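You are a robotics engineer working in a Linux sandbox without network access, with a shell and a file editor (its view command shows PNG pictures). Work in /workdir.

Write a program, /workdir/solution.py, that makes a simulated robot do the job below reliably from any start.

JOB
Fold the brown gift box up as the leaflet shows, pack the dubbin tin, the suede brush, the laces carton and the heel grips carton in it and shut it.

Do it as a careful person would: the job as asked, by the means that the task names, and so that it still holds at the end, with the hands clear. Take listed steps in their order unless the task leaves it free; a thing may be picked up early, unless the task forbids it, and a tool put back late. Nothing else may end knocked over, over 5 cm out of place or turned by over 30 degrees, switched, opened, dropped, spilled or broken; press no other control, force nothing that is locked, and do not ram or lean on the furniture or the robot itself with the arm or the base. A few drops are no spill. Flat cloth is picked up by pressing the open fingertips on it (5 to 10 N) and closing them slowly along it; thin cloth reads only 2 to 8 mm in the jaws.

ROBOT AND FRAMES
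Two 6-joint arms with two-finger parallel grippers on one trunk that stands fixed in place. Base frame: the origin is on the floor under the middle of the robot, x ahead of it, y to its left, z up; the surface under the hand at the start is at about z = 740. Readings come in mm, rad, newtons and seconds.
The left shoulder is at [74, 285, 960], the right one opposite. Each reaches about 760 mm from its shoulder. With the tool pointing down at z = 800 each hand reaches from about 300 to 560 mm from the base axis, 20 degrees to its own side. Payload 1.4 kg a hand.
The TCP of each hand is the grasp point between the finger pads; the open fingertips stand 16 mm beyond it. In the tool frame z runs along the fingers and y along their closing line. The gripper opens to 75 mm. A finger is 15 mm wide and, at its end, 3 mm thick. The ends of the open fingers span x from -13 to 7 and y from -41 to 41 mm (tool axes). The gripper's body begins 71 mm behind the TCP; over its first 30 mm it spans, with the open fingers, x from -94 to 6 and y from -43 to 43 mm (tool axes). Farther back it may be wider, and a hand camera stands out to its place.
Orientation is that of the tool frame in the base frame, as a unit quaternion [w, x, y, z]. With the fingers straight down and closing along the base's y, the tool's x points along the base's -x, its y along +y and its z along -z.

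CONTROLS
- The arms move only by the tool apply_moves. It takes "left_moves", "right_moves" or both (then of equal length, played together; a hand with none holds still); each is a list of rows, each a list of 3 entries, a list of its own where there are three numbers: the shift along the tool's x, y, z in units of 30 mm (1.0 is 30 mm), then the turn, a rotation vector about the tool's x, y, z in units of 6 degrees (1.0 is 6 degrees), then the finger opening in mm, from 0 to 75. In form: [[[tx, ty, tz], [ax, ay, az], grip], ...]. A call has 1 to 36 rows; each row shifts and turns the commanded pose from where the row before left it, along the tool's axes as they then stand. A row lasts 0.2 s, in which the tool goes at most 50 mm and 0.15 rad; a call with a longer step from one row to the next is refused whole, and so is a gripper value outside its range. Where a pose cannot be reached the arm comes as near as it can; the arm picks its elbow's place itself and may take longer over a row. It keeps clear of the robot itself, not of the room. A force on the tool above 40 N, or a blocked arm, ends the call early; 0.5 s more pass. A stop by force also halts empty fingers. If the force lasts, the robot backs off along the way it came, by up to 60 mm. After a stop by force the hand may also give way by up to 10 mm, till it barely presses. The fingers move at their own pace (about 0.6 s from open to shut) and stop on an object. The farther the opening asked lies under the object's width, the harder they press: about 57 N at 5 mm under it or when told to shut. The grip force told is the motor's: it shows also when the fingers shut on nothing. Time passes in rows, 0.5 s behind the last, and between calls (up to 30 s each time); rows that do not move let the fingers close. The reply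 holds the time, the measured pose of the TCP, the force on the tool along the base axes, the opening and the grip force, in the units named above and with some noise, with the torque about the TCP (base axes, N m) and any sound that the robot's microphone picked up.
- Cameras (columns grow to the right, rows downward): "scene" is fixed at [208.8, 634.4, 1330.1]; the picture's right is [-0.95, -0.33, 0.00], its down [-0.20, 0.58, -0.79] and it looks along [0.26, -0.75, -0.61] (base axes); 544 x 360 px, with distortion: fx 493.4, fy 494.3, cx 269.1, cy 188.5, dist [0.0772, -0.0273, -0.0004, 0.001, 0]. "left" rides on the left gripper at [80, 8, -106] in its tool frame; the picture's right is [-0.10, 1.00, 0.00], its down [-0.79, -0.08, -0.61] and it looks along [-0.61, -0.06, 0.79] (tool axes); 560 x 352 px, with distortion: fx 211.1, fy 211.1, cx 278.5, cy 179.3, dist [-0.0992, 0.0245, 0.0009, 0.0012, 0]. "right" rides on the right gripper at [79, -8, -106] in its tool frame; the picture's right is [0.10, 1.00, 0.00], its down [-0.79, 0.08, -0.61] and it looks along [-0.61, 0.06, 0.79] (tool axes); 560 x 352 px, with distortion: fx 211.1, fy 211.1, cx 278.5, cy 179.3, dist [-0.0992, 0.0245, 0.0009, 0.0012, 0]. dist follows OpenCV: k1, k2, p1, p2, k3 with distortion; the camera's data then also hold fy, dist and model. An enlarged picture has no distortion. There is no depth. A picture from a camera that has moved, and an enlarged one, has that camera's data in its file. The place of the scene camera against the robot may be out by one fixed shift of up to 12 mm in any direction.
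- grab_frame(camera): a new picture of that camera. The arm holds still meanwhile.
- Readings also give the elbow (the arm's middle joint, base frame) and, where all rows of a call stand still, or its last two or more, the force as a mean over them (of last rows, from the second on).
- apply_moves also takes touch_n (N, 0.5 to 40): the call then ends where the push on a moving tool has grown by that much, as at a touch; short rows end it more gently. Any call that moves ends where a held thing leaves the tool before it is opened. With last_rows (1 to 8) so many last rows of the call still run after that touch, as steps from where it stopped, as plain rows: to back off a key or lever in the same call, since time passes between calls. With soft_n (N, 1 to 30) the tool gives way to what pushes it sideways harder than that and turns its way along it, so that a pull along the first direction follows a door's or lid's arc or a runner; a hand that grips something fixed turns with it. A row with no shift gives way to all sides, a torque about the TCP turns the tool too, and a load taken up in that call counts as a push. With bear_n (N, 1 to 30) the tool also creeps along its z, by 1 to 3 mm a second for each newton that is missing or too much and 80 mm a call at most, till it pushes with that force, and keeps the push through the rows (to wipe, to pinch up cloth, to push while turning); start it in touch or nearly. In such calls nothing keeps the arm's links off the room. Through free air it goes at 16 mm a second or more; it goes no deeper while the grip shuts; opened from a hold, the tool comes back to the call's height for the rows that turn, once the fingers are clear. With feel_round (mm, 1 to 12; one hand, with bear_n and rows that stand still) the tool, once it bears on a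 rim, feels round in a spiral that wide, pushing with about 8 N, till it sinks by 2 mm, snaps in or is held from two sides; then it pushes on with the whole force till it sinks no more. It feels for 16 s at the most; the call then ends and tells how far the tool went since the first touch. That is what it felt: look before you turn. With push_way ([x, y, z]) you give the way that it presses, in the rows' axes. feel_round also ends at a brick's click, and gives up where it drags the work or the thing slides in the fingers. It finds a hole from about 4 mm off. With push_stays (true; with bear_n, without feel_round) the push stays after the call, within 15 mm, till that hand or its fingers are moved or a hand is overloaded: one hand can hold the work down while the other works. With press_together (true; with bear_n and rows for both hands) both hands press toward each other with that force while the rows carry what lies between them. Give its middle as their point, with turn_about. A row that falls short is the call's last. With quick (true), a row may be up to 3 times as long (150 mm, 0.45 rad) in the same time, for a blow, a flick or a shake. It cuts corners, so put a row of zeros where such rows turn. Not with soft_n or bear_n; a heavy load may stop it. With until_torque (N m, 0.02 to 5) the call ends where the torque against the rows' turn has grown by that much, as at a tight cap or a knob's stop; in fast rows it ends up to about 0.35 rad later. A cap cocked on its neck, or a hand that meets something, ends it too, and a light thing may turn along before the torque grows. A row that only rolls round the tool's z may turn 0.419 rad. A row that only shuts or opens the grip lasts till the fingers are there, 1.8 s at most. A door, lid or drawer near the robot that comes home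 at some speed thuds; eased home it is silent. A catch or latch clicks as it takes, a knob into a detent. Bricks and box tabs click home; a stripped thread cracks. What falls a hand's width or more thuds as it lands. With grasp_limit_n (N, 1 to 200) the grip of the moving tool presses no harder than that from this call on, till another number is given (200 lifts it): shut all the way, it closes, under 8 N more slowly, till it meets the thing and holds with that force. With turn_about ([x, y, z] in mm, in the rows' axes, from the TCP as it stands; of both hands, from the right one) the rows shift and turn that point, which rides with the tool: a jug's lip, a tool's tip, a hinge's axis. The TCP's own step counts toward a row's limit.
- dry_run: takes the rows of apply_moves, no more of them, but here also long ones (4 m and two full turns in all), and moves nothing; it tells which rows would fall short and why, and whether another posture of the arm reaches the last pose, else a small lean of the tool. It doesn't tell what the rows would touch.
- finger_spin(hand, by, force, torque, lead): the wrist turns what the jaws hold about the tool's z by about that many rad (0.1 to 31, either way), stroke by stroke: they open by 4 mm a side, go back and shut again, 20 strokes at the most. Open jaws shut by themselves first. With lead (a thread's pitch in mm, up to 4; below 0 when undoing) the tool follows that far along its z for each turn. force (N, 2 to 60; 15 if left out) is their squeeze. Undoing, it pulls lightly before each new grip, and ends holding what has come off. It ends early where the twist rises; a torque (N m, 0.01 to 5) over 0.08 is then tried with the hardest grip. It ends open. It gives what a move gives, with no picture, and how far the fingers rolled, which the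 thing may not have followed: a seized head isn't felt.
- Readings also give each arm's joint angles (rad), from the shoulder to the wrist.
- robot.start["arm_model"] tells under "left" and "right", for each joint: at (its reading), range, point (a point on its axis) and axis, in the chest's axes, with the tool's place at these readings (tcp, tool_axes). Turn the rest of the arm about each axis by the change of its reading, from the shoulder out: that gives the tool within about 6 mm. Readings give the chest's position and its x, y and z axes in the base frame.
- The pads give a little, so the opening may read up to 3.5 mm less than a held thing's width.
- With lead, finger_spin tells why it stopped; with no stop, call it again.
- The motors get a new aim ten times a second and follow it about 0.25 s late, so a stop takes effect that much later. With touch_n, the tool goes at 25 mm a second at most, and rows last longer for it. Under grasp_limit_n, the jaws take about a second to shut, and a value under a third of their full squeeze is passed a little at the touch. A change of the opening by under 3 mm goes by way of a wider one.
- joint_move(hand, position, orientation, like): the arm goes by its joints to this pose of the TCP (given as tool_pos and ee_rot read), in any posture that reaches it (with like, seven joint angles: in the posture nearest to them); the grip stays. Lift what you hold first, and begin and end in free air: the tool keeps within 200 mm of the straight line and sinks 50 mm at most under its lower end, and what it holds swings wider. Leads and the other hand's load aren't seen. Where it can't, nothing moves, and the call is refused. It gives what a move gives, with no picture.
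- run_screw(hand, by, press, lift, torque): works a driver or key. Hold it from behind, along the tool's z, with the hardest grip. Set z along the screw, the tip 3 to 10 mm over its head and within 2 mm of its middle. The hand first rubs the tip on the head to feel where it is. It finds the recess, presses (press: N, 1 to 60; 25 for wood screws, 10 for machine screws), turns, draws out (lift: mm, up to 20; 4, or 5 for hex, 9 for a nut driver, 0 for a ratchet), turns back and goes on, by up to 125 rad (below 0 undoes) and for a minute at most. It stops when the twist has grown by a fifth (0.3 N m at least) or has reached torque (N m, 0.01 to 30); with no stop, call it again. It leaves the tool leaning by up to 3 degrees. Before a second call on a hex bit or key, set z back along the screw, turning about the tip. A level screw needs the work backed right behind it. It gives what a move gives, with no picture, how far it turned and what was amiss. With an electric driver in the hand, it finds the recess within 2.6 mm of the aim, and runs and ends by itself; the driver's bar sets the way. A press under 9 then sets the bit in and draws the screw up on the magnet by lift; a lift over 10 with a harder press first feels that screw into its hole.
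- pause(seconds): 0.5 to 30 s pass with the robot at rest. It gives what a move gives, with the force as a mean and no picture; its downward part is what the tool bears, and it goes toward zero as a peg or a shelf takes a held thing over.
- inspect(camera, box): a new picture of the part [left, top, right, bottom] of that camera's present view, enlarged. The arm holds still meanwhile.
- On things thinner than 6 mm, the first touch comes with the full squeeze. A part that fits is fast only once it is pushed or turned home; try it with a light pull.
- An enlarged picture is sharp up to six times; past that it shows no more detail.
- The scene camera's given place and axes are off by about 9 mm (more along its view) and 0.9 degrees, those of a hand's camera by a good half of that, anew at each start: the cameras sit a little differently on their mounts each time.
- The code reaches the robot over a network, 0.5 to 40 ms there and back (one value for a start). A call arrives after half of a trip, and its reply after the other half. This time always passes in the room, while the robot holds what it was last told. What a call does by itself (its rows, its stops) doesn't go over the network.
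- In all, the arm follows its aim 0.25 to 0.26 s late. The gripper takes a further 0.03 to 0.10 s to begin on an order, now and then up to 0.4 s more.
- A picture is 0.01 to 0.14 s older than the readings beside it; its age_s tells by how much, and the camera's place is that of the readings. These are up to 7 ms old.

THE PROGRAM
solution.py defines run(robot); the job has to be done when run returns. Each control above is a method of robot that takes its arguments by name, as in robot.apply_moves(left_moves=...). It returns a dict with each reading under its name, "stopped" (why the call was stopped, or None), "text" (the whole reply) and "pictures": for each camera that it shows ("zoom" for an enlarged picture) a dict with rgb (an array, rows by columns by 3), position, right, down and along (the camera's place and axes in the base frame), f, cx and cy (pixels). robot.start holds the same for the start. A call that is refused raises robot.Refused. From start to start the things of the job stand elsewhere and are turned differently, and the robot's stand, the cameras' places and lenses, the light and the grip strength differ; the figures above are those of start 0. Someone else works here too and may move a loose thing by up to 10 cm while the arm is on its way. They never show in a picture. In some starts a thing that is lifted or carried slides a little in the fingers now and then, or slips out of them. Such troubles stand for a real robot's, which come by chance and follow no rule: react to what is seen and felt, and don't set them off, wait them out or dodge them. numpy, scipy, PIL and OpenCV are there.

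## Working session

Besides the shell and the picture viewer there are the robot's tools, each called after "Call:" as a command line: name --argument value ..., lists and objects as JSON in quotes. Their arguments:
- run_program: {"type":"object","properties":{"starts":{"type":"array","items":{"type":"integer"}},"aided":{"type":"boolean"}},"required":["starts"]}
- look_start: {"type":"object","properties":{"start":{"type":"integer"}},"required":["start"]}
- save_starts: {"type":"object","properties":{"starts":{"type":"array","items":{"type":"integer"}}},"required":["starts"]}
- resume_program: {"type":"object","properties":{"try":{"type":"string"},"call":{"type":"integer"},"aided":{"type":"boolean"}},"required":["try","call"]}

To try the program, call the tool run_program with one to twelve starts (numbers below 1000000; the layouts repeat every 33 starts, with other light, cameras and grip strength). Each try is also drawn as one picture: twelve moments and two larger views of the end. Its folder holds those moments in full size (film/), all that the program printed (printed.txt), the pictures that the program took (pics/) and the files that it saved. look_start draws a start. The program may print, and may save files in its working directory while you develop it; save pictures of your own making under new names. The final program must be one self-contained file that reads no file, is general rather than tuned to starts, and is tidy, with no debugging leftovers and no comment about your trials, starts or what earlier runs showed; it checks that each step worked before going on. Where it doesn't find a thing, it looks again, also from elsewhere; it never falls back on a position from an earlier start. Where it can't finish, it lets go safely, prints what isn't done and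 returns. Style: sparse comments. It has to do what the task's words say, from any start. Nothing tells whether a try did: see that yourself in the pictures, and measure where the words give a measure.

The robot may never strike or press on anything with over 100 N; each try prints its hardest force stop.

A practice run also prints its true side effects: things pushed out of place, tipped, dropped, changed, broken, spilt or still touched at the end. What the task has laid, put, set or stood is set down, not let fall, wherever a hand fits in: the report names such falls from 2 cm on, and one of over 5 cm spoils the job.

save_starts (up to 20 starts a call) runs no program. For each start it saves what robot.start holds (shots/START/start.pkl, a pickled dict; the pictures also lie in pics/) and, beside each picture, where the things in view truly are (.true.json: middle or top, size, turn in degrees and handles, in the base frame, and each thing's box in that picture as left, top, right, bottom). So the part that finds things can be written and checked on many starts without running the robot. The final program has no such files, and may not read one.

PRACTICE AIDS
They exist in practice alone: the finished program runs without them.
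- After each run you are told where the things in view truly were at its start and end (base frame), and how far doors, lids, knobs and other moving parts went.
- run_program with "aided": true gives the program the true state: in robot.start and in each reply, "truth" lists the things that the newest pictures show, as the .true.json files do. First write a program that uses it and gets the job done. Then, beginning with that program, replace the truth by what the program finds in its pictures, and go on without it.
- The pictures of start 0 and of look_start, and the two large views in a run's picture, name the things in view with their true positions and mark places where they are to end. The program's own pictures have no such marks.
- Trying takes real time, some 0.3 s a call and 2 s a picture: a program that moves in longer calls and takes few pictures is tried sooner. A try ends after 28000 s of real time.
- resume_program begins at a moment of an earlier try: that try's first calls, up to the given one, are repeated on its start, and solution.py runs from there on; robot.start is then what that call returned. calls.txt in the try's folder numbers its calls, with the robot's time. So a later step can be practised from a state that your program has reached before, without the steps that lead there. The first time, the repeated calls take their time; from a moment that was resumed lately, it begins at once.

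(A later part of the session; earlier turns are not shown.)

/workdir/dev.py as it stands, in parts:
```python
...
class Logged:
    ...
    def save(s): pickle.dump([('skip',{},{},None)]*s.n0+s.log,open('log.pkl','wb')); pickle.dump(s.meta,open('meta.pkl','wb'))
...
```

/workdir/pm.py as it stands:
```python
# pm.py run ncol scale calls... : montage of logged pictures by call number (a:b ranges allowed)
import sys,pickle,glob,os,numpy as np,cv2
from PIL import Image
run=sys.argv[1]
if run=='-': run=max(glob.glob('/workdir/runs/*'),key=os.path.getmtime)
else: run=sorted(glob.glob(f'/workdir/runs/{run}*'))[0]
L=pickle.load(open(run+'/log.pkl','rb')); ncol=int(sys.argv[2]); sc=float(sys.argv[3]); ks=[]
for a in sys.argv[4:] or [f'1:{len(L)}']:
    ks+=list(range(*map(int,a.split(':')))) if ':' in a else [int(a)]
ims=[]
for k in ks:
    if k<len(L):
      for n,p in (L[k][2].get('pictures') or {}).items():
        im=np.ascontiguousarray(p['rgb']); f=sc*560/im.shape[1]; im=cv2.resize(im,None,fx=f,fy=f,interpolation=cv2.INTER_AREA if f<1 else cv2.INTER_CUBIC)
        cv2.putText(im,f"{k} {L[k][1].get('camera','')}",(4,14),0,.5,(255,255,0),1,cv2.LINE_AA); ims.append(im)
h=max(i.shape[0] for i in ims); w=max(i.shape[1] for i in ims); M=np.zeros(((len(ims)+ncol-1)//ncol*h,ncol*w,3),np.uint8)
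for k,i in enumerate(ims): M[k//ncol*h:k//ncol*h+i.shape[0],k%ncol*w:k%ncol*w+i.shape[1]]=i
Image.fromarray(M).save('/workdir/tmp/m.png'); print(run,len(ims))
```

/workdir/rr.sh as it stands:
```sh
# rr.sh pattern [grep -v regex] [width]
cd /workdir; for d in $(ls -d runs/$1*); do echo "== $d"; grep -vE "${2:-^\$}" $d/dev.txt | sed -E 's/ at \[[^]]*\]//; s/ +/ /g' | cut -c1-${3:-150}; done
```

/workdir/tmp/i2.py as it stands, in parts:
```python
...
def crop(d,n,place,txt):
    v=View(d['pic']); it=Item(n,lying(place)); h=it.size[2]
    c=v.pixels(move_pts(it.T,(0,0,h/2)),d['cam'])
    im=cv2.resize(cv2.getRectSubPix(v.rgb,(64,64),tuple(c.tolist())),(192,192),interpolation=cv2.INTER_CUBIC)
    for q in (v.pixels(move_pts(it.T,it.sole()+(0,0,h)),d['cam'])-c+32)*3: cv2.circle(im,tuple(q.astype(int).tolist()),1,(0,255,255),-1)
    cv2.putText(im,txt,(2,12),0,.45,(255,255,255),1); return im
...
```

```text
truly, parts that move: brown gift box right lid wing turns from 90 (shut) to 0 (open) degrees: 0 at the start, 0 to 0.5 on the way, 0.4 at the end; brown gift box right back ear turns from 90 (shut) to 0 (open) degrees: 0 at the start, -9.8 to 142.9 on the way, 83.9 at the end; brown gift box lid turns from 90 (shut) to 0 (open) degrees: 0 at the start, -0.3 to 1.4 on the way, -0.1 at the end; brown gift box lid flap turns from 90 (shut) to 0 (open) degrees: -0 at the start, -0 to -0 on the way, 0 at the end; brown gift box left lid wing turns from 90 (shut) to 0 (open) degrees: 0 at the start, 0 to 0.2 on the way, 0.2 at the end; brown gift box back wall turns from 90 (shut) to 0 (open) degrees: -0 at the start, -0.7 to 0.4 on the way, 0.4 at the end; brown gift box left back ear turns from 90 (shut) to 0 (open) degrees: 0 at the start, -0.5 to 132.8 on the way, 78.2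 at the end; brown gift box right side turns from 90 (shut) to 0 (open) degrees: 0 at the start, 0 to 139 on the way, 82.4 at the end
TROUBLE in roll-front-wall-over 579 Trouble('gave up')

start 38: the program ran to its end; ended at 789 s after 473 calls; force stops 1, the hardest at 40 N; side effects: none; picture: runs/076_start38/film.png
truly, at the start (base frame, mm): brown gift box middle [339.0, -106.0, 741.0], turned -96.0 degrees; dubbin tin middle [208.0, 100.0, 751.0], turned 80.0 degrees; brown gift box inside top [341.0, -106.0, 743.0], turned -96.0 degrees; suede brush middle [339.0, 124.0, 753.0], turned -13.0 degrees; laces carton middle [310.0, -318.0, 749.0], turned -164.0 degrees; heel grips carton middle [412.0, -336.0, 749.0], turned 19.0 degrees; brown gift box left front ear middle [262.0, 26.0, 741.0], turned to -0.0 degrees (shut 90.0, open 0.0); brown gift box left side middle [352.0, 16.0, 741.0], turned to 0.0 degrees (shut 90.0, open 0.0); brown gift box right side middle [326.0, -229.0, 741.0], turned to 0.0 degrees (shut 90.0, open 0.0); brown gift box front wall middle [250.0, -97.0, 741.0], turned to -0.0 degrees (shut 90.0, open 0.0); brown gift box wall top middle [225.0, -94.0, 741.0], turned to -0.0 degrees (shut 90.0, open 0.0); brown gift box right front ear middle [235.0, -219.0, 741.0], turned to -0.0 degrees (shut 90.0, open 0.0); brown gift box inner wall middle [201.0, -91.0, 741.0], turned to 0.0 degrees (shut 90.0, open 0.0); brown gift box left back ear middle [440.0, 6.0, 741.0], turned to 0.0 degrees (shut 90.0, open 0.0); brown gift box right back ear middle [414.0, -238.0, 741.0], turned to 0.0 degrees (shut 90.0, open 0.0); brown gift box back wall middle [428.0, -116.0, 741.0], turned to -0.0 degrees (shut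 90.0, open 0.0)
truly, at the end (base frame, mm): brown gift box middle [400.0, -26.0, 741.0], turned 173.0 degrees; dubbin tin middle [242.0, 127.0, 751.0], turned 81.0 degrees; brown gift box inside top [400.0, -28.0, 743.0], turned 173.0 degrees; suede brush middle [434.0, 187.0, 753.0], turned 0.0 degrees; laces carton middle [434.0, -392.0, 749.0], turned 179.0 degrees; heel grips carton middle [531.0, -351.0, 749.0], turned -1.0 degrees; brown gift box wall top middle [412.0, 66.0, 779.0], turned to 54.6 degrees (shut 90.0, open 0.0); brown gift box inner wall middle [409.0, 45.0, 787.0], turned to 59.8 degrees (shut 90.0, open 0.0); brown gift box front wall middle [410.0, 54.0, 759.0], turned to 52.1 degrees (shut 90.0, open 0.0); brown gift box right back ear middle [313.0, -82.0, 765.0], turned to 85.0 degrees (shut 90.0, open 0.0); brown gift box right front ear middle [332.0, 50.0, 766.0], turned to 84.1 degrees (shut 90.0, open 0.0); brown gift box back wall middle [389.0, -115.0, 742.0], turned to 0.1 degrees (shut 90.0, open 0.0); brown gift box left front ear middle [485.0, 31.0, 765.0], turned to 83.0 degrees (shut 90.0, open 0.0); brown gift box left back ear middle [471.0, -105.0, 765.0], turned to 77.4 degrees (shut 90.0, open 0.0); brown gift box right side middle [297.0, -13.0, 763.0], turned to 84.3 degrees (shut 90.0, open 0.0); brown gift box left side middle [503.0, -39.0, 763.0], turned to 84.6 degrees (shut 90.0, open 0.0)
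truly, parts that move: brown gift box left front ear turns from 90 (shut) to 0 (open) degrees: -0 at the start, -5.5 to 137.7 on the way, 83 at the end; brown gift box left side turns from 90 (shut) to 0 (open) degrees: 0 at the start, 0 to 137 on the way, 84.6 at the end; brown gift box right side turns from 90 (shut) to 0 (open) degrees: 0 at the start, 0 to 134.8 on the way, 84.3 at the end; brown gift box front wall turns from 90 (shut) to 0 (open) degrees: -0 at the start, -1.2 to 92.7 on the way, 52.1 at the end; brown gift box wall top turns from 90 (shut) to 0 (open) degrees: -0 at the start, -0.4 to 98.8 on the way, 54.6 at the end; brown gift box right front ear turns from 90 (shut) to 0 (open) degrees: -0 at the start, -1.4 to 142.8 on the way, 84.1 at the end; brown gift box inner wall turns from 90 (shut) to 0 (open) degrees: 0 at the start, -1 to 109.8 on the way, 59.8 at the end; brown gift box left back ear turns from 90 (shut) to 0 (open) degrees: 0 at the start, -5.5 to 131.4 on the way, 77.4 at the end
TROUBLE in roll-front-wall-over 470 Trouble('gave up')

start 41: the program ran to its end; ended at 745 s after 426 calls; force stops 1, the hardest at 40 N; side effects: none; picture: runs/076_start41/film.png
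truly, at the start (base frame, mm): brown gift box middle [491.0, -52.0, 741.0], turned -114.0 degrees; dubbin tin middle [548.0, 264.0, 751.0], turned -113.0 degrees; brown gift box inside top [492.0, -52.0, 743.0], turned -114.0 degrees; suede brush middle [343.0, 126.0, 753.0], turned -96.0 degrees; laces carton middle [432.0, -267.0, 749.0], turned -87.0 degrees; heel grips carton middle [474.0, -380.0, 749.0], turned -24.0 degrees; brown gift box right front ear middle [357.0, -127.0, 741.0], turned to -0.0 degrees (shut 90.0, open 0.0); brown gift box inner wall middle [364.0, 5.0, 741.0], turned to 0.0 degrees (shut 90.0, open 0.0); brown gift box right side middle [441.0, -164.0, 741.0], turned to 0.0 degrees (shut 90.0, open 0.0); brown gift box wall top middle [386.0, -5.0, 741.0], turned to -0.0 degrees (shut 90.0, open 0.0); brown gift box front wall middle [409.0, -15.0, 741.0], turned to -0.0 degrees (shut 90.0, open 0.0); brown gift box left front ear middle [457.0, 98.0, 741.0], turned to -0.0 degrees (shut 90.0, open 0.0); brown gift box right back ear middle [522.0, -200.0, 741.0], turned to 0.0 degrees (shut 90.0, open 0.0); brown gift box left side middle [541.0, 61.0, 741.0], turned to 0.0 degrees (shut 90.0, open 0.0); brown gift box back wall middle [572.0, -88.0, 741.0], turned to -0.0 degrees (shut 90.0, open 0.0); skate wheel middle [392.0, 377.0, 776.0], turned 0.0 degrees
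truly, at the end (base frame, mm): brown gift box middle [415.0, 108.0, 741.0], turned 173.0 degrees; dubbin tin middle [548.0, 264.0, 751.0], turned -113.0 degrees; brown gift box inside top [415.0, 106.0, 743.0], turned 173.0 degrees; suede brush middle [396.0, 246.0, 753.0], turned 2.0 degrees; laces carton middle [393.0, -316.0, 749.0], turned -178.0 degrees; heel grips carton middle [474.0, -380.0, 749.0], turned -24.0 degrees; brown gift box wall top middle [427.0, 200.0, 779.0], turned to 55.6 degrees (shut 90.0, open 0.0); brown gift box inner wall middle [425.0, 183.0, 796.0], turned to 31.4 degrees (shut 90.0, open 0.0); brown gift box front wall middle [426.0, 188.0, 759.0], turned to 51.6 degrees (shut 90.0, open 0.0); thumb nut middle [473.0, 362.0, 756.0], turned -90.0 degrees; brown gift box left front ear middle [503.0, 164.0, 768.0], turned to 82.9 degrees (shut 90.0, open 0.0); skate wheel middle [392.0, 377.0, 776.0], turned 0.0 degrees; toe stop middle [535.0, 362.0, 769.0], turned -90.0 degrees; brown gift box right front ear middle [346.0, 184.0, 767.0], turned to 84.9 degrees (shut 90.0, open 0.0); yellow cone cushion middle [473.0, 417.0, 754.0], turned -90.0 degrees; parts board middle [513.0, 417.0, 759.0], turned -90.0 degrees
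truly, parts that move: brown gift box right front ear turns from 90 (shut) to 0 (open) degrees: -0 at the start, -8.7 to 142.8 on the way, 84.9 at the end; brown gift box inner wall turns from 90 (shut) to 0 (open) degrees: 0 at the start, -1.1 to 58.1 on the way, 31.4 at the end; brown gift box right side turns from 90 (shut) to 0 (open) degrees: 0 at the start, 0 to 138.9 on the way, 80.5 at the end; brown gift box wall top turns from 90 (shut) to 0 (open) degrees: -0 at the start, -0.4 to 96.5 on the way, 55.6 at the end; brown gift box front wall turns from 90 (shut) to 0 (open) degrees: -0 at the start, -4.2 to 93.4 on the way, 51.6 at the end; brown gift box left front ear turns from 90 (shut) to 0 (open) degrees: -0 at the start, -0 to 139.6 on the way, 82.9 at the end; brown gift box right back ear turns from 90 (shut) to 0 (open) degrees: 0 at the start, -8.7 to 143.2 on the way, 84.4 at the end; brown gift box left side turns from 90 (shut) to 0 (open) degrees: 0 at the start, 0 to 131.3 on the way, 78.4 at the end
TROUBLE in roll-front-wall-over 423 Trouble('gave up')

start 43: the program ran to its end; ended at 753 s after 428 calls; force stops 0; side effects: gift is still touched; picture: runs/076_start43/film.png
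truly, at the start (base frame, mm): brown gift box middle [451.0, -93.0, 741.0], turned -107.0 degrees; dubbin tin middle [588.0, 233.0, 751.0], turned -174.0 degrees; brown gift box inside top [452.0, -94.0, 743.0], turned -107.0 degrees; suede brush middle [501.0, 173.0, 753.0], turned 59.0 degrees; laces carton middle [547.0, -423.0, 749.0], turned 158.0 degrees; heel grips carton middle [504.0, -334.0, 749.0], turned -52.0 degrees; brown gift box right side middle [415.0, -211.0, 741.0], turned to 0.0 degrees (shut 90.0, open 0.0); brown gift box right front ear middle [328.0, -184.0, 741.0], turned to -0.0 degrees (shut 90.0, open 0.0); skate wheel middle [392.0, 407.0, 776.0], turned 0.0 degrees; brown gift box right back ear middle [500.0, -236.0, 741.0], turned to 0.0 degrees (shut 90.0, open 0.0); skate wheel middle [392.0, 327.0, 776.0], turned 0.0 degrees; brown gift box front wall middle [365.0, -67.0, 741.0], turned to -0.0 degrees (shut 90.0, open 0.0); brown gift box wall top middle [341.0, -60.0, 741.0], turned to -0.0 degrees (shut 90.0, open 0.0); brown gift box inner wall middle [318.0, -53.0, 741.0], turned to -0.0 degrees (shut 90.0, open 0.0); blue barrel cushion middle [473.0, 422.0, 754.0], turned -90.0 degrees; brown gift box right lid wing middle [586.0, -252.0, 741.0], turned to 0.0 degrees (shut 90.0, open 0.0)
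truly, at the end (base frame, mm): brown gift box middle [436.0, -30.0, 741.0], turned 171.0 degrees; dubbin tin middle [588.0, 233.0, 751.0], turned -174.0 degrees; brown gift box inside top [435.0, -32.0, 743.0], turned 171.0 degrees; suede brush middle [436.0, 187.0, 753.0], turned 1.0 degrees; laces carton middle [547.0, -423.0, 749.0], turned 158.0 degrees; heel grips carton middle [437.0, -373.0, 749.0], turned 1.0 degrees; brown gift box back wall middle [422.0, -118.0, 741.0], turned to 0.2 degrees (shut 90.0, open 0.0); brown gift box wall top middle [450.0, 64.0, 778.0], turned to 21.2 degrees (shut 90.0, open 0.0); brown gift box front wall middle [448.0, 50.0, 758.0], turned to 51.3 degrees (shut 90.0, open 0.0); brown gift box inner wall middle [448.0, 50.0, 796.0], turned to 65.3 degrees (shut 90.0, open 0.0); brown gift box right back ear middle [345.0, -83.0, 767.0], turned to 84.5 degrees (shut 90.0, open 0.0); brown gift box left back ear middle [505.0, -112.0, 766.0], turned to 75.8 degrees (shut 90.0, open 0.0); brown gift box left front ear middle [524.0, 26.0, 767.0], turned to 79.9 degrees (shut 90.0, open 0.0); brown gift box lid middle [409.0, -201.0, 742.0], turned to -0.1 degrees (shut 90.0, open 0.0); brown gift box right front ear middle [368.0, 48.0, 767.0], turned to 84.7 degrees (shut 90.0, open 0.0); brown gift box right side middle [332.0, -14.0, 763.0], turned to 80.2 degrees (shut 90.0, open 0.0)
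truly, parts that move: brown gift box right side turns from 90 (shut) to 0 (open) degrees: 0 at the start, 0 to 134.3 on the way, 80.2 at the end; brown gift box right front ear turns from 90 (shut) to 0 (open) degrees: -0 at the start, -0.4 to 142.6 on the way, 84.7 at the end; brown gift box right back ear turns from 90 (shut) to 0 (open) degrees: 0 at the start, -0.4 to 142.8 on the way, 84.5 at the end; brown gift box front wall turns from 90 (shut) to 0 (open) degrees: -0 at the start, -4.7 to 94.1 on the way, 51.3 at the end; brown gift box wall top turns from 90 (shut) to 0 (open) degrees: -0 at the start, -0.3 to 58.9 on the way, 21.2 at the end; brown gift box inner wall turns from 90 (shut) to 0 (open) degrees: -0 at the start, -1.2 to 115.4 on the way, 65.3 at the end; brown gift box right lid wing turns from 90 (shut) to 0 (open) degrees: 0 at the start, 0 to 0.4 on the way, 0.3 at the end; brown gift box left front ear turns from 90 (shut) to 0 (open) degrees: -0 at the start, -5 to 117.9 on the way, 79.9 at the end
TROUBLE in roll-front-wall-over 425 Trouble('gave up')

start 47: the program ran to its end; ended at 878 s after 513 calls; force stops 1, the hardest at 40 N; side effects: none; picture: runs/076_start47/film.png
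truly, at the start (base frame, mm): brown gift box middle [464.0, -114.0, 741.0], turned 72.0 degrees; dubbin tin middle [354.0, 204.0, 751.0], turned 62.0 degrees; brown gift box inside top [462.0, -113.0, 743.0], turned 72.0 degrees; suede brush middle [554.0, 106.0, 753.0], turned 33.0 degrees; laces carton middle [398.0, -344.0, 749.0], turned -140.0 degrees; heel grips carton middle [279.0, -286.0, 749.0], turned -49.0 degrees; brown gift box left back ear middle [341.0, -203.0, 741.0], turned to 0.0 degrees (shut 90.0, open 0.0); brown gift box right lid wing middle [332.0, 49.0, 741.0], turned to 0.0 degrees (shut 90.0, open 0.0); brown gift box left side middle [425.0, -231.0, 741.0], turned to 0.0 degrees (shut 90.0, open 0.0); brown gift box lid flap middle [224.0, -34.0, 741.0], turned to 0.0 degrees (shut 90.0, open 0.0); brown gift box lid middle [299.0, -59.0, 741.0], turned to -0.0 degrees (shut 90.0, open 0.0); brown gift box left lid wing middle [261.0, -166.0, 741.0], turned to 0.0 degrees (shut 90.0, open 0.0); brown gift box right back ear middle [418.0, 31.0, 741.0], turned to 0.0 degrees (shut 90.0, open 0.0); brown gift box back wall middle [379.0, -86.0, 741.0], turned to -0.0 degrees (shut 90.0, open 0.0); brown gift box left front ear middle [512.0, -259.0, 741.0], turned to -0.0 degrees (shut 90.0, open 0.0); brown gift box front wall middle [548.0, -142.0, 741.0], turned to -0.0 degrees (shut 90.0, open 0.0)
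truly, at the end (base frame, mm): brown gift box middle [393.0, -31.0, 741.0], turned 171.0 degrees; dubbin tin middle [354.0, 204.0, 751.0], turned 62.0 degrees; brown gift box inside top [392.0, -33.0, 743.0], turned 171.0 degrees; suede brush middle [461.0, 180.0, 753.0], turned -1.0 degrees; laces carton middle [423.0, -363.0, 749.0], turned 180.0 degrees; heel grips carton middle [313.0, -359.0, 749.0], turned -89.0 degrees; brown gift box wall top middle [407.0, 62.0, 779.0], turned to 34.5 degrees (shut 90.0, open 0.0); brown gift box inner wall middle [404.0, 44.0, 791.0], turned to 68.5 degrees (shut 90.0, open 0.0); brown gift box front wall middle [405.0, 49.0, 758.0], turned to 51.4 degrees (shut 90.0, open 0.0); brown gift box right back ear middle [302.0, -85.0, 767.0], turned to 84.5 degrees (shut 90.0, open 0.0); brown gift box left front ear middle [481.0, 23.0, 767.0], turned to 83.9 degrees (shut 90.0, open 0.0); brown gift box back wall middle [379.0, -120.0, 742.0], turned to 0.2 degrees (shut 90.0, open 0.0); brown gift box right front ear middle [325.0, 47.0, 767.0], turned to 84.5 degrees (shut 90.0, open 0.0); brown gift box left back ear middle [463.0, -112.0, 767.0], turned to 78.9 degrees (shut 90.0, open 0.0); brown gift box right side middle [289.0, -15.0, 763.0], turned to 79.8 degrees (shut 90.0, open 0.0); brown gift box left side middle [497.0, -47.0, 763.0], turned to 80.1 degrees (shut 90.0, open 0.0)
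truly, parts that move: brown gift box left back ear turns from 90 (shut) to 0 (open) degrees: 0 at the start, -0.3 to 133.7 on the way, 78.9 at the end; brown gift box right lid wing turns from 90 (shut) to 0 (open) degrees: 0 at the start, 0 to 0.3 on the way, 0.3 at the end; brown gift box left side turns from 90 (shut) to 0 (open) degrees: 0 at the start, 0 to 134.2 on the way, 80.1 at the end; brown gift box lid flap turns from 90 (shut) to 0 (open) degrees: 0 at the start, 0 to 0 on the way, 0 at the end; brown gift box lid turns from 90 (shut) to 0 (open) degrees: -0 at the start, -0.6 to 2.2 on the way, -0.2 at the end; brown gift box left lid wing turns from 90 (shut) to 0 (open) degrees: 0 at the start, 0 to 0.2 on the way, 0.2 at the end; brown gift box right back ear turns from 90 (shut) to 0 (open) degrees: 0 at the start, -0.5 to 142.7 on the way, 84.5 at the end; brown gift box back wall turns from 90 (shut) to 0 (open) degrees: -0 at the start, -2.8 to 0.6 on the way, 0.2 at the end
TROUBLE in roll-front-wall-over 510 Trouble('gave up')

start 50: the program ran to its end; ended at 801 s after 463 calls; force stops 1, the hardest at 40 N; side effects: gift is still touched; picture: runs/076_start50/film.png
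truly, at the start (base frame, mm): brown gift box middle [391.0, -85.0, 741.0], turned -76.0 degrees; dubbin tin middle [293.0, 154.0, 751.0], turned -166.0 degrees; brown gift box inside top [393.0, -85.0, 743.0], turned -76.0 degrees; suede brush middle [549.0, 218.0, 753.0], turned 53.0 degrees; laces carton middle [556.0, -293.0, 749.0], turned -59.0 degrees; heel grips carton middle [420.0, -397.0, 749.0], turned 37.0 degrees; brown gift box left side middle [362.0, 35.0, 741.0], turned to 0.0 degrees (shut 90.0, open 0.0); brown gift box left front ear middle [273.0, 13.0, 741.0], turned to -0.0 degrees (shut 90.0, open 0.0); brown gift box left back ear middle [448.0, 55.0, 741.0], turned to 0.0 degrees (shut 90.0, open 0.0); brown gift box wall top middle [280.0, -112.0, 741.0], turned to -0.0 degrees (shut 90.0, open 0.0); brown gift box inner wall middle [256.0, -118.0, 741.0], turned to 0.0 degrees (shut 90.0, open 0.0); brown gift box front wall middle [304.0, -106.0, 741.0], turned to -0.0 degrees (shut 90.0, open 0.0); brown gift box right front ear middle [331.0, -226.0, 741.0], turned to -0.0 degrees (shut 90.0, open 0.0); brown gift box right side middle [420.0, -205.0, 741.0], turned to 0.0 degrees (shut 90.0, open 0.0); skate wheel middle [292.0, 327.0, 776.0], turned 0.0 degrees; thumb nut middle [373.0, 312.0, 756.0], turned -90.0 degrees
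truly, at the end (base frame, mm): brown gift box middle [409.0, -15.0, 741.0], turned 171.0 degrees; dubbin tin middle [414.0, 209.0, 751.0], turned -137.0 degrees; brown gift box inside top [408.0, -17.0, 743.0], turned 171.0 degrees; suede brush middle [549.0, 218.0, 753.0], turned 53.0 degrees; brown gift box back wall middle [395.0, -103.0, 741.0], turned to 0.2 degrees (shut 90.0, open 0.0); brown gift box wall top middle [424.0, 79.0, 779.0], turned to 32.0 degrees (shut 90.0, open 0.0); brown gift box front wall middle [422.0, 65.0, 758.0], turned to 51.3 degrees (shut 90.0, open 0.0); brown gift box inner wall middle [421.0, 61.0, 792.0], turned to 68.8 degrees (shut 90.0, open 0.0); brown gift box right back ear middle [317.0, -68.0, 767.0], turned to 84.1 degrees (shut 90.0, open 0.0); brown gift box left back ear middle [478.0, -97.0, 766.0], turned to 77.1 degrees (shut 90.0, open 0.0); brown gift box left front ear middle [497.0, 39.0, 767.0], turned to 83.2 degrees (shut 90.0, open 0.0); brown gift box lid middle [381.0, -186.0, 742.0], turned to -0.1 degrees (shut 90.0, open 0.0); brown gift box right side middle [304.0, 2.0, 763.0], turned to 78.7 degrees (shut 90.0, open 0.0); brown gift box left side middle [512.0, -32.0, 763.0], turned to 80.9 degrees (shut 90.0, open 0.0); brown gift box right front ear middle [341.0, 64.0, 768.0], turned to 84.3 degrees (shut 90.0, open 0.0); brown gift box right lid wing middle [269.0, -171.0, 742.0], turned to 0.3 degrees (shut 90.0, open 0.0)
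truly, parts that move: brown gift box left side turns from 90 (shut) to 0 (open) degrees: 0 at the start, 0 to 135.4 on the way, 80.9 at the end; brown gift box left front ear turns from 90 (shut) to 0 (open) degrees: -0 at the start, -2.1 to 140.2 on the way, 83.2 at the end; brown gift box left back ear turns from 90 (shut) to 0 (open) degrees: 0 at the start, -2.1 to 131 on the way, 77.1 at the end; brown gift box wall top turns from 90 (shut) to 0 (open) degrees: -0 at the start, -0.4 to 58.2 on the way, 32 at the end; brown gift box inner wall turns from 90 (shut) to 0 (open) degrees: 0 at the start, -1.4 to 121.4 on the way, 68.8 at the end; brown gift box front wall turns from 90 (shut) to 0 (open) degrees: -0 at the start, -1.1 to 92.8 on the way, 51.3 at the end; brown gift box right front ear turns from 90 (shut) to 0 (open) degrees: -0 at the start, -0.1 to 143.2 on the way, 84.3 at the end; brown gift box right side turns from 90 (shut) to 0 (open) degrees: 0 at the start, 0 to 131.9 on the way, 78.7 at the end
TROUBLE in roll-front-wall-over 460 Trouble('gave up')

start 54: the program ran to its end; ended at 1435 s after 804 calls; force stops 1, the hardest at 40 N; side effects: none; picture: runs/076_start54/film.png
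truly, at the start (base frame, mm): brown gift box middle [448.0, -123.0, 741.0], turned -97.0 degrees; dubbin tin middle [490.0, 139.0, 751.0], turned 66.0 degrees; brown gift box inside top [450.0, -123.0, 743.0], turned -97.0 degrees; suede brush middle [633.0, 100.0, 753.0], turned -175.0 degrees; laces carton middle [329.0, -390.0, 749.0], turned 1.0 degrees; heel grips carton middle [416.0, -319.0, 749.0], turned 92.0 degrees; brown gift box right front ear middle [343.0, -234.0, 741.0], turned to -0.0 degrees (shut 90.0, open 0.0); skate wheel middle [342.0, 407.0, 776.0], turned 0.0 degrees; skate wheel middle [342.0, 327.0, 776.0], turned 0.0 degrees; brown gift box right side middle [433.0, -245.0, 741.0], turned to 0.0 degrees (shut 90.0, open 0.0); brown gift box wall top middle [335.0, -109.0, 741.0], turned to -0.0 degrees (shut 90.0, open 0.0); brown gift box inner wall middle [310.0, -106.0, 741.0], turned to 0.0 degrees (shut 90.0, open 0.0); brown gift box front wall middle [359.0, -112.0, 741.0], turned to -0.0 degrees (shut 90.0, open 0.0); blue barrel cushion middle [423.0, 422.0, 754.0], turned -90.0 degrees; yellow cone cushion middle [423.0, 367.0, 754.0], turned -90.0 degrees; thumb nut middle [423.0, 312.0, 756.0], turned -90.0 degrees
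truly, at the end (base frame, mm): brown gift box middle [424.0, -33.0, 741.0], turned 170.0 degrees; dubbin tin middle [426.0, 194.0, 751.0], turned 67.0 degrees; brown gift box inside top [423.0, -35.0, 743.0], turned 170.0 degrees; suede brush middle [590.0, 166.0, 754.0], turned -172.0 degrees; laces carton middle [329.0, -390.0, 749.0], turned 1.0 degrees; heel grips carton middle [424.0, -378.0, 749.0], turned -1.0 degrees; brown gift box wall top middle [441.0, 60.0, 779.0], turned to 29.4 degrees (shut 90.0, open 0.0); brown gift box inner wall middle [438.0, 44.0, 796.0], turned to 58.6 degrees (shut 90.0, open 0.0); brown gift box front wall middle [438.0, 46.0, 759.0], turned to 52.0 degrees (shut 90.0, open 0.0); brown gift box left front ear middle [514.0, 20.0, 767.0], turned to 79.8 degrees (shut 90.0, open 0.0); brown gift box right front ear middle [359.0, 46.0, 767.0], turned to 85.3 degrees (shut 90.0, open 0.0); brown gift box right side middle [320.0, -14.0, 763.0], turned to 81.2 degrees (shut 90.0, open 0.0); brown gift box left side middle [527.0, -52.0, 763.0], turned to 80.3 degrees (shut 90.0, open 0.0); toe stop middle [485.0, 312.0, 769.0], turned -90.0 degrees; thumb nut middle [423.0, 312.0, 756.0], turned -90.0 degrees; brown gift box lid flap middle [378.0, -282.0, 742.0], turned to 0.0 degrees (shut 90.0, open 0.0)
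truly, parts that move: brown gift box right front ear turns from 90 (shut) to 0 (open) degrees: -0 at the start, -3.1 to 143.6 on the way, 85.3 at the end; brown gift box right side turns from 90 (shut) to 0 (open) degrees: 0 at the start, 0 to 135.9 on the way, 81.2 at the end; brown gift box wall top turns from 90 (shut) to 0 (open) degrees: -0 at the start, -0.4 to 54.3 on the way, 29.4 at the end; brown gift box inner wall turns from 90 (shut) to 0 (open) degrees: 0 at the start, -1.3 to 101 on the way, 58.6 at the end; brown gift box front wall turns from 90 (shut) to 0 (open) degrees: -0 at the start, -0.3 to 93.1 on the way, 52 at the end; brown gift box right back ear turns from 90 (shut) to 0 (open) degrees: 0 at the start, -3.1 to 142.9 on the way, 84.3 at the end; brown gift box left front ear turns from 90 (shut) to 0 (open) degrees: -0 at the start, -2.2 to 118.3 on the way, 79.8 at the end; brown gift box back wall turns from 90 (shut) to 0 (open) degrees: -0 at the start, -0.3 to 0.8 on the way, 0.1 at the end
TROUBLE in roll-front-wall-over 801 Trouble('gave up')

start 59: the program ran to its end; ended at 672 s after 370 calls; force stops 0; side effects: none; picture: runs/076_start59/film.png
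truly, at the start (base frame, mm): brown gift box middle [333.0, -115.0, 741.0], turned 131.0 degrees; dubbin tin middle [196.0, 86.0, 751.0], turned -36.0 degrees; brown gift box inside top [332.0, -117.0, 743.0], turned 131.0 degrees; suede brush middle [342.0, 179.0, 753.0], turned 11.0 degrees; laces carton middle [412.0, -417.0, 749.0], turned 113.0 degrees; heel grips carton middle [548.0, -384.0, 749.0], turned 53.0 degrees; brown gift box left back ear middle [345.0, -266.0, 741.0], turned to 0.0 degrees (shut 90.0, open 0.0); brown gift box back wall middle [265.0, -174.0, 741.0], turned to -0.0 degrees (shut 90.0, open 0.0); brown gift box left lid wing middle [273.0, -316.0, 741.0], turned to 0.0 degrees (shut 90.0, open 0.0); brown gift box left side middle [413.0, -209.0, 741.0], turned to 0.0 degrees (shut 90.0, open 0.0); brown gift box right side middle [253.0, -22.0, 741.0], turned to 0.0 degrees (shut 90.0, open 0.0); brown gift box lid middle [201.0, -228.0, 741.0], turned to -0.0 degrees (shut 90.0, open 0.0); brown gift box right front ear middle [322.0, 37.0, 741.0], turned to -0.0 degrees (shut 90.0, open 0.0); brown gift box right back ear middle [186.0, -80.0, 741.0], turned to 0.0 degrees (shut 90.0, open 0.0); brown gift box front wall middle [401.0, -57.0, 741.0], turned to -0.0 degrees (shut 90.0, open 0.0); brown gift box lid flap middle [141.0, -280.0, 741.0], turned to 0.0 degrees (shut 90.0, open 0.0)
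truly, at the end (base frame, mm): brown gift box middle [402.0, -46.0, 741.0], turned 173.0 degrees; dubbin tin middle [196.0, 86.0, 751.0], turned -36.0 degrees; brown gift box inside top [401.0, -48.0, 743.0], turned 173.0 degrees; suede brush middle [342.0, 179.0, 753.0], turned 11.0 degrees; laces carton middle [412.0, -417.0, 749.0], turned 113.0 degrees; heel grips carton middle [548.0, -384.0, 749.0], turned 53.0 degrees; brown gift box inner wall middle [414.0, 54.0, 796.0], turned to 37.2 degrees (shut 90.0, open 0.0); brown gift box wall top middle [414.0, 55.0, 772.0], turned to 21.2 degrees (shut 90.0, open 0.0); brown gift box front wall middle [412.0, 38.0, 755.0], turned to 39.9 degrees (shut 90.0, open 0.0); brown gift box left front ear middle [491.0, 16.0, 768.0], turned to 71.4 degrees (shut 90.0, open 0.0); brown gift box right front ear middle [331.0, 30.0, 768.0], turned to 85.5 degrees (shut 90.0, open 0.0); toe stop middle [385.0, 262.0, 769.0], turned -90.0 degrees; thumb nut middle [323.0, 262.0, 756.0], turned -90.0 degrees; brown gift box right side middle [296.0, -33.0, 763.0], turned to 78.0 degrees (shut 90.0, open 0.0); brown gift box left side middle [507.0, -59.0, 763.0], turned to 77.0 degrees (shut 90.0, open 0.0); brown gift box lid flap middle [370.0, -297.0, 742.0], turned to 0.0 degrees (shut 90.0, open 0.0)
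truly, parts that move: brown gift box left back ear turns from 90 (shut) to 0 (open) degrees: 0 at the start, -0.3 to 135.6 on the way, 79.9 at the end; brown gift box back wall turns from 90 (shut) to 0 (open) degrees: -0 at the start, -0.7 to 1 on the way, 0 at the end; brown gift box left lid wing turns from 90 (shut) to 0 (open) degrees: 0 at the start, 0 to 0.4 on the way, 0.3 at the end; brown gift box left side turns from 90 (shut) to 0 (open) degrees: 0 at the start, 0 to 133.7 on the way, 77 at the end; brown gift box right side turns from 90 (shut) to 0 (open) degrees: 0 at the start, 0 to 131.9 on the way, 78 at the end; brown gift box lid turns from 90 (shut) to 0 (open) degrees: -0 at the start, -0.1 to 3.1 on the way, -0.1 at the end; brown gift box right front ear turns from 90 (shut) to 0 (open) degrees: -0 at the start, -0.3 to 143.9 on the way, 85.5 at the end; brown gift box right back ear turns from 90 (shut) to 0 (open) degrees: 0 at the start, 0 to 142.5 on the way, 84.2 at the end
TROUBLE in roll-front-wall-over 367 Trouble('gave up')
```

```bash
cd /workdir
for s in 33 38 41; do echo == $s; awk '/CKPT fold-left-back/{f=1} f' runs/076_start$s/dev.txt | sed -E 's/ at \[[^]]*\]//; s/box\[[^ ]* [^ ]* [^ ]*//; s/(L|R)(s|fe|be|w)=-?[0-9]+ ?//g; s/ +/ /g' | cut -c1-140 | head -24 | grep -v "cpu\|CKPT"; done
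```

```text
== 33
way inner wall 10.0 left 1 0 [-110.5 0. 1.5]
270 look left ok q=0.43 n=186 d[-2, 9]+2 iw=1 
272 look left ok q=0.39 n=168 d[-1, 8]+2 iw=1 
 slant -2.5 span 13.4 outward 1.7 10.7
280 tipped err [ 2.3 0.1 -6.4] F [-2.4 -2.5 22.2] w 49.8 0.1 wt=2 iw=-1 
284 look left ok q=0.39 n=173 d[0, 7]+2 iw=-1 wt=2 
 slant -4.2 span 4.0 outward 4.3 1.9
294 look left ok q=0.41 n=163 d[-1, 8]+2 iw=-1 wt=2 
 slant -2.2 span 12.9 outward 0.1 6.3
302 tipped err [-0.9 -4.4 -7.4] F [ -5.7 -10.7 20.6] w 46.1 0.1 wt=2 iw=-1 
306 look left ok q=0.41 n=174 d[0, 10]+1 iw=-1 wt=3 
 slant -3.9000000000000004 span 7.2 outward 2.8 8.5
 STOP 311 stopped in row 15 (left hand): the held thing left the tool; the commanded 
313 tipped err [ 2.9 3.4 -7.9] F [-6. -6.8 21.8] w 40.1 0.0 iw=3 wt=3 
317 look left ok q=0.43 n=177 d[-1, 15]+1 iw=3 wt=3 fw=-1 
 slant -5.6000000000000005 span 3.2 outward 7.9 0.3
327 look left ok q=0.42 n=188 d[-1, 13]+1 iw=3 wt=3 fw=-1 
 slant -3.6000000000000005 span 15.5 outward 1.1 6.9
 STOP 334 stopped in row 15 (left hand): the held thing left the tool; the commanded 
336 tipped err [-6.3 -1.9 -6.4] F [-9.1 -9.8 22.5] w 48.1 0.0 wt=7 iw=4 
TROUBLE 338 Trouble('the inner wall does not come up') ['fold_front_wall2142', 'pry1924']
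339 trouble err [ 2.8 -2.6 -12.7] F [ 3.4 7.6 -2.2] w 70.1 0.1 iw=4 wt=7 
== 38
way inner wall 9.6 left 1 0 [-110.5 -18. 1.5]
370 look left ok q=0.44 n=224 d[-9, -1]+1 iw=1 fw=-1 
372 look left ok q=0.43 n=180 d[-9, -1]+1 iw=1 fw=-1 
 slant -2.5 span 16.7 outward -0.5 9.1
380 tipped err [-1.4 -4.3 -8.1] F [-5.7 -6.3 19.9] w 51.5 4.4 iw=13 wt=34 
way front left 7.5 {'flip': 1, 'lean': 0} [45. 0. 3.] [-0.6 0. -0.8]
384 look left ok q=0.44 n=250 d[-8, 2]-0 iw=-1 wt=11 
388 look left ok q=0.34 n=201 d[-8, 2]-0 iw=-1 wt=11 
395 swept err [ 1.3 -1.7 -10.9] F [ 1.8 -0.7 9.5] w 31.7 0.0 iw=40 wt=99 fw=90 
398 back err [-1.2 -7.2 -4. ] F [ 3.1 9. -1.4] w 32.0 0.1 iw=26 wt=58 fw=51 
401 tuck err [ 6.3 0.9 -6.2] F [-5.6 -3. 22.9] w 27.4 0.1 iw=57 fw=89 wt=97 
404 squeezed err [ 2. 4.1 -1.9] F [ 5.3 8.7 -1. ] w 8.6 39.7 fw=90 iw=110 wt=70 
407 look left BAD q=0.27 n=201 d[-8, 1]-0 !fw~90 !wt~82 !iw~98 !Ls~90 !Lfe~90 !Rs~90 !Rfe~90 iw=60 wt=55 fw=53 
search [(-6, 0.27), (-5, 0.27), (-11, 0.25), (-19, 0.18), (-17, 0.2), (-19, 0.2)] [391.6 -30.5 -97.2]
TROUBLE 407 Lost('the box does not look as it should') ['fold_front_wall2143', 'fold_front1951', 'look1640']
408 trouble err [-7.7 -3.5 -3.7] F [ 0.6 1.1 -4.1] w 30.6 0.1 iw=60 wt=55 fw=53 
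search [(29, 0.4), (-35, 0.21), (-40, 0.15), (29, 0.41), (-42, 0.23), (-73, 0.2), (2, 0.34), (11, 0.41)] [389.4 -25.5 -97.2]
search [(91, 0.48), (-36, 0.16), (-87, 0.18), (52, 0.48), (-32, 0.26), (92, 0.48), (93, 0.48), (41, 0.47)] [382.8 -32.4 -96.3]
way front left 5.3 {'flip': 1, 'lean': 10} [45. 0. 3.] [-0.6 0. -0.8]
422 look left ok q=0.38 n=176 d[-16, -4]+0 !fw~92 !wt~85 !iw~99 !Ls~90 !Lfe~90 !Rs~90 !Rfe~90 wt=55 iw=60 fw=53 
426 look left BAD q=0.26 n=145 d[-16, -4]+0 !fw~92 !wt~85 !iw~99 !Lfe~90 !Rs~90 !Rfe~90 wt=55 fw=52 iw=60 
search [(-12, 0.22), (-25, 0.17), (-9, 0.24), (-23, 0.18), (-7, 0.25), (-31, 0.12)] [ 377.8 -55.5 -102.5]
== 41
way inner wall 9.0 left 1 10 [-110.5 0. 1.5]
319 look left ok q=0.40 n=187 d[15, -10]-2 
321 look left ok q=0.38 n=167 d[15, -10]-2 
 slant -2.5 span 9.8 outward 0.9 6.4
329 tipped err [-1.7 0.8 -1.1] F [-3. -2.5 21.9] w 43.5 0.0 wt=1 iw=-1 
333 look left ok q=0.38 n=172 d[16, -10]-2 !Rfe~89 iw=-1 wt=1 
 slant -4.2 span 3.1 outward 5.0 4.4
343 look left ok q=0.38 n=166 d[14, -9]-2 !Rfe~89 wt=1 
 slant -2.2 span 9.8 outward 3.0 9.0
351 tipped err [-5. 2. -0.4] F [-3.6 0.4 21.7] w 45.8 6.1 iw=14 wt=28 
way front left 7.3 {'flip': 1, 'lean': 0} [45. 0. 3.] [-0.6 0. -0.8]
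355 look left ok q=0.45 n=257 d[16, -9]-2 !Rfe~89 iw=-1 wt=8 
359 look left ok q=0.35 n=215 d[15, -9]-2 !Rfe~89 iw=-1 wt=8 
366 swept err [ 9.3 0. 11.3] F [ 3.2 0.9 16.7] w 31.9 0.0 iw=45 wt=53 fw=92 
369 back err [-0. -4. -2.4] F [ 2.8 10.5 -0.3] w 32.5 0.1 iw=30 wt=55 fw=51 
 STOP 371 stopped in row 9 (left hand): the force on the tool passed its limit at 40 
TROUBLE 371 Trouble('stopped in row 9 (left hand): the force on the tool passed its limit at 40 N (the readings are from a ['fold_front_wall
372 trouble err [-0.4 0.8 -2.1] F [ 1.6 4.3 -3.9] w 27.8 1.9 iw=58 fw=88 wt=95 
 STOP 377 stopped in row 6 (left hand): the held thing left the tool; the commanded p
way front left 6.3 {'flip': 1, 'lean': 10} [45. 0. 3.] [-0.6 0. -0.8]
382 look left BAD q=0.24 n=234 d[6, -105]-2 !fw~0 !wt~6 !iw~0 !bw~0 !Ls~77 !Lfe~83 !Rs~79 fw=87 iw=52 wt=88 lid=3 bw=9 
search [(-18, 0.22), (-3, 0.29), (-36, 0.17), (-42, 0.16), (-29, 0.2), (-36, 0.16)] [443.5 104.6 -98.3]
```

```bash
cd /workdir; for d in runs/076_start* runs/074_start19; do echo "== ${d#runs/}"; awk '/CKPT fold-left-back/{f=1} f' $d/dev.txt | grep -E "swept|back err|tuck|squeezed|^way front|press" | head -6 | sed -E 's/ at \[[^]]*\]//; s/box\[[^ ]* [^ ]* [^ ]*//; s/(L|R)(s|fe|be|w)=-?[0-9]+ ?//g; s/(bw|lid)=-?[0-9]+ ?//g; s/ +/ /g; s/\.[0-9]//g; s/\[ /[/g; s/way front //; s/err //' | cut -c1-90 | tr '\n' '|' | cut -c1-420; echo; done; for d in runs/076_start*; do echo -n "${d#runs/076_start}: "; awk '/CKPT fold-left-back/{f=1} /^way front/{f=0} f' $d/dev.txt | grep -E "slant|tipped" | sed -E 's/.*slant (-?[0-9]*\.[0-9])[0-9]* span ([-0-9.]*) outward ([-0-9.]*) .*/ s\1,\2,\3/; s/.*tipped.* w ([0-9.]*) ([0-9.]*).*wt=([0-9]*).*/>\3/; s/.*tipped.*/>0/' | tr -d '\n' | cut -c1-200; echo; done
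```

```text
== 076_start33
left 6 {'flip': 1, 'lean': 0} [45. 0. 3.] [-0 0. -0]|394 swept [7 5 9] F [1 -0 16] w 31 0 iw=68 wt=33 fw=92 |400 tuck [2 4 13] F [-4 -1 29] w 28 10 iw=105 wt=34 fw=91 |403 squeezed [-1 6 9. ] F [5 6 2] w 8 57 iw=122 fw=91 wt=57 |left 5 {'flip': 1, 'lean': 10} [45. 0. 3.] [-0 0. -0]|left 4 {'flip': 1, 'lean': -10} [45. 0. 3.] [-0 0. -0]|

== 076_start34
left 7 {'flip': 1, 'lean': 0} [45. 0. 3.] [-0 0. -0]|331 swept [11. -0 13. ] F [3 2 17] w 31 0 iw=37 wt=54 fw=92 |left 6 {'flip': 1, 'lean': 10} [45. 0. 3.] [-0 0. -0]|left 3 {'flip': 1, 'lean': 20} [45. 0. 3.] [-0 0. -0]|left 5 {'flip': 1, 'lean': 0} [45. 0. 3.] [-0 0. -0]|left 4 {'flip': 1, 'lean': 10} [45. 0. 3.] [-0 0. -0]|

== 076_start35
left 6 {'flip': 1, 'lean': 0} [45. 0. 3.] [-0 0. -0]|left 5 {'flip': 1, 'lean': 10} [45. 0. 3.] [-0 0. -0]|left 4 {'flip': 1, 'lean': 0} [45. 0. 3.] [-0 0. -0]|left 4 {'flip': 1, 'lean': -10} [45. 0. 3.] [-0 0. -0]|left 3 {'flip': 1, 'lean': 20} [45. 0. 3.] [-0 0. -0]|566 swept [-17 -27 -27] F [2. -0 7] w 32 0 fw=38 wt=17 |

== 076_start38
left 7 {'flip': 1, 'lean': 0} [45. 0. 3.] [-0 0. -0]|395 swept [1 -1 -10] F [1 -0 9] w 31 0 iw=40 wt=99 fw=90 |401 tuck [6 0 -6] F [-5 -3. 22] w 27 0 iw=57 fw=89 wt=97 |404 squeezed [2. 4 -1] F [5 8 -1. ] w 8 39 fw=90 iw=110 wt=70 |left 5 {'flip': 1, 'lean': 10} [45. 0. 3.] [-0 0. -0]|left 4 {'flip': 1, 'lean': -10} [45. 0. 3.] [-0 0. -0]|

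== 076_start41
left 7 {'flip': 1, 'lean': 0} [45. 0. 3.] [-0 0. -0]|366 swept [9 0. 11] F [3 0 16] w 31 0 iw=45 wt=53 fw=92 |left 6 {'flip': 1, 'lean': 10} [45. 0. 3.] [-0 0. -0]|left 1 {'flip': 1, 'lean': 10} [45. -50. 3.] [-0 -0 -0]|left -0 {'flip': 1, 'lean': 10} [45. -50. 3.] [-0 -0 -0]|

== 076_start43
left 5 {'flip': 1, 'lean': 0} [45. 0. 3.] [-0 0. -0]|322 swept [9 0 14] F [3 2 18] w 31 0 iw=40 wt=49 fw=93 |329 tuck [5 1 -4] F [2 9 15] w 38 15 fw=85 iw=90 wt=33 |332 squeezed [5 2 -4. ] F [10 15 -7. ] w 35 43 fw=85 iw=107 wt=18 |left 4 {'flip': 1, 'lean': 10} [45. 0. 3.] [-0 0. -0]|left 3 {'flip': 1, 'lean': 0} [45. 0. 3.] [-0 0. -0]|

== 076_start47
left 7 {'flip': 1, 'lean': 0} [45. 0. 3.] [-0 0. -0]|432 swept [7 2 7] F [1 -0 16. ] w 32 0 iw=53 wt=47 fw=92 |438 tuck [0 3 3] F [-4. -3 24] w 28 9 iw=103 fw=91 wt=46 |442 squeezed [-3 5 -6] F [3 5 -0] w 8 57 fw=91 iw=121 wt=58 |left 5 {'flip': 1, 'lean': 10} [45. 0. 3.] [-0 0. -0]|left 4 {'flip': 1, 'lean': -10} [45. 0. 3.] [-0 0. -0]|

== 076_start50
left 5 {'flip': 1, 'lean': 0} [45. 0. 3.] [-0 0. -0]|383 swept [7 -0 10] F [3 2 17] w 31 0 iw=62 wt=38 fw=92 |389 tuck [0 0 12] F [-4 -1 28] w 28 11 iw=103 wt=36 fw=91 |393 squeezed [-3. 4 6] F [4 9 2. ] w 8 32 iw=121 fw=91 wt=58 |left 4 {'flip': 1, 'lean': 10} [45. 0. 3.] [-0 0. -0]|left 3 {'flip': 1, 'lean': 0} [45. 0. 3.] [-0 0. -0]|

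== 076_start54
left 6 {'flip': 1, 'lean': 0} [45. 0. 3.] [-0 0. -0]|752 swept [9 3 10] F [3 4 17] w 31 0 iw=60 wt=39 fw=92 |left 5 {'flip': 1, 'lean': 10} [45. 0. 3.] [-0 0. -0]|left 4 {'flip': 1, 'lean': 0} [45. 0. 3.] [-0 0. -0]|left 4 {'flip': 1, 'lean': 20} [45. 0. 3.] [-0 0. -0]|

== 076_start59
left 7 {'flip': 1, 'lean': 0} [45. 0. 3.] [-0 0. -0]|294 swept [13 6 15. ] F [3. 3 19. ] w 31 0 iw=50 wt=41 fw=93 |left 6 {'flip': 1, 'lean': 10} [45. 0. 3.] [-0 0. -0]|left 6 {'flip': 1, 'lean': -10} [45. 0. 3.] [-0 0. -0]|left 5 {'flip': 1, 'lean': 0} [45. 0. 3.] [-0 0. -0]|left 5 {'flip': 1, 'lean': 20} [45. 0. 3.] [-0 0. -0]|

== 074_start19
left 7 {'flip': 1, 'lean': 0} [45. 0. 3.] [-0 0. -0]|333 swept [1 0 -15] F [4. -0 7] w 32 0 iw=44 wt=98 fw=90 |339 tuck [4 -0 -5] F [-1. 0 23] w 27 13 iw=57 fw=88 wt=97 |343 squeezed [-0 4 -3] F [4 5 -1] w 8 36 fw=90 iw=109 wt=71 |352 press 10 [3 3 -2] F [1. 3 13] w 0 38 wt=83 iw=96 fw=89 heard: click, click|354 press 16 [3 3 -3] F [-0 0 18] w 0 38 wt=90 iw=89 fw=90 |

33:  s-2.5,13.4,1.7>2 s-4.2,4.0,4.3 s-2.2,12.9,0.1>2 s-3.9,7.2,2.8>3 s-5.6,3.2,7.9 s-3.6,15.5,1.1>7 s-2.5,15.1,0.1>38 s-4.2,3.0,3.7 s-2.2,8.2,2.8>30

34:  s-2.5,10.8,3.2>30

35:  s-2.5,4.9,5.1 s-0.5,17.3,-1.0>9 s-2.2,4.0,4.4 s-0.2,15.7,1.1>35 s-1.9,11.5,1.2>39

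38:  s-2.5,16.7,-0.5>34

41:  s-2.5,9.8,0.9>1 s-4.2,3.1,5.0 s-2.2,9.8,3.0>28

43:  s-2.5,14.0,2.0>31

47:  s-2.5,14.6,1.0>31

50:  s-2.5,17.9,-0.2>3 s-4.2,3.1,4.7 s-2.2,15.3,-0.2>34 s-3.9,3.9,4.8 s-1.9,8.8,2.3>37

54:  s-2.5,6.4,3.3>1 s-4.2,3.9,3.6 s-2.2,7.0,3.0>2 s-3.9,3.7,3.5 s-1.9,3.2,3.4 s0.0,19.0,-1.0>2 s-2.5,11.6,-0.4>30 s-4.2,5.1,1.8>28

59:  s-2.5,18.1,-0.2>35 s-4.2,3.8,3.1 s-2.2,9.0,2.4>13 s-3.9,5.9,1.7>35
```

```bash
cd /workdir; for d in runs/076_start{33,34,38,41,47,50} runs/074_start19; do echo -n "${d#runs/}: "; awk '/CKPT fold-left-back/{f=1} f' $d/dev.txt | grep -B1 -m1 "swept" | sed -E 's/ at \[[^]]*\]//; s/err.*box/box/; s/box\[[^ ]* [^ ]* [^ ]*//; s/(L|R)(be|w)=-?[0-9]+ ?//g; s/look left ok q=[0-9.]* n=[0-9]* //; s/ +/ /g' | tr '\n' '|'; echo; done; ./py pm.py 076_start33 3 0.9 394 397 400 403; cp tmp/m.png tmp/m1.png;  ./py pm.py 076_start38 3 0.9 395 398 401; ./py -c "
from PIL import Image
a=Image.open('tmp/m1.png'); b=Image.open('tmp/m.png'); h=b.size[1]; M=Image.new('RGB',(a.size[0],2*h)); M.paste(a.crop((0,0,a.size[0],h)),(0,0)); M.paste(b,(0,h)); M.save('tmp/m.png')"
```

```text
076_start33: 387 d[2, 9]+2 !iw~0 iw=5 wt=11 Lfe=83 Rs=80 Rfe=84 Ls=80|394 swept iw=68 wt=33 fw=92 Lfe=100 Rfe=100 Ls=82 Rs=82|
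076_start34: 324 d[2, -8]-2 iw=-1 wt=9 Lfe=70 Rs=80 Rfe=85 Ls=82|331 swept iw=37 wt=54 fw=92 Rfe=114 Lfe=113 Rs=83 Ls=83|
076_start38: 388 d[-8, 2]-0 iw=-1 wt=11 Rs=80 Rfe=85 Lfe=81 Ls=82|395 swept iw=40 wt=99 fw=90 Rfe=93 Lfe=93 Rs=92 Ls=91|
076_start41: 359 d[15, -9]-2 !Rfe~89 iw=-1 wt=8 Rfe=84 Lfe=82 Rs=80|366 swept iw=45 wt=53 fw=92 Rfe=109 Lfe=110 Rs=85 Ls=85|
076_start47: 425 d[5, 0]-0 iw=-1 wt=10 Rs=80 Rfe=84 Lfe=84|432 swept iw=53 wt=47 fw=92 Lfe=105 Rfe=106 Ls=84 Rs=84|
076_start50: 376 d[5, -14]-2 !wt~9 iw=-1 wt=13 Lfe=83 Rs=79 Rfe=85 Ls=81|383 swept iw=62 wt=38 fw=92 Rfe=104 Lfe=104 Rs=82 Ls=82|
074_start19: 326 d[11, -7]-2 !Lfe~85 iw=-1 wt=9 Rs=81 Rfe=86 Lfe=69 Ls=78|333 swept iw=44 wt=98 fw=90 Lfe=90 Rfe=92 Ls=90 Rs=91|
/workdir/runs/076_start33 4
/workdir/runs/076_start38 3
```

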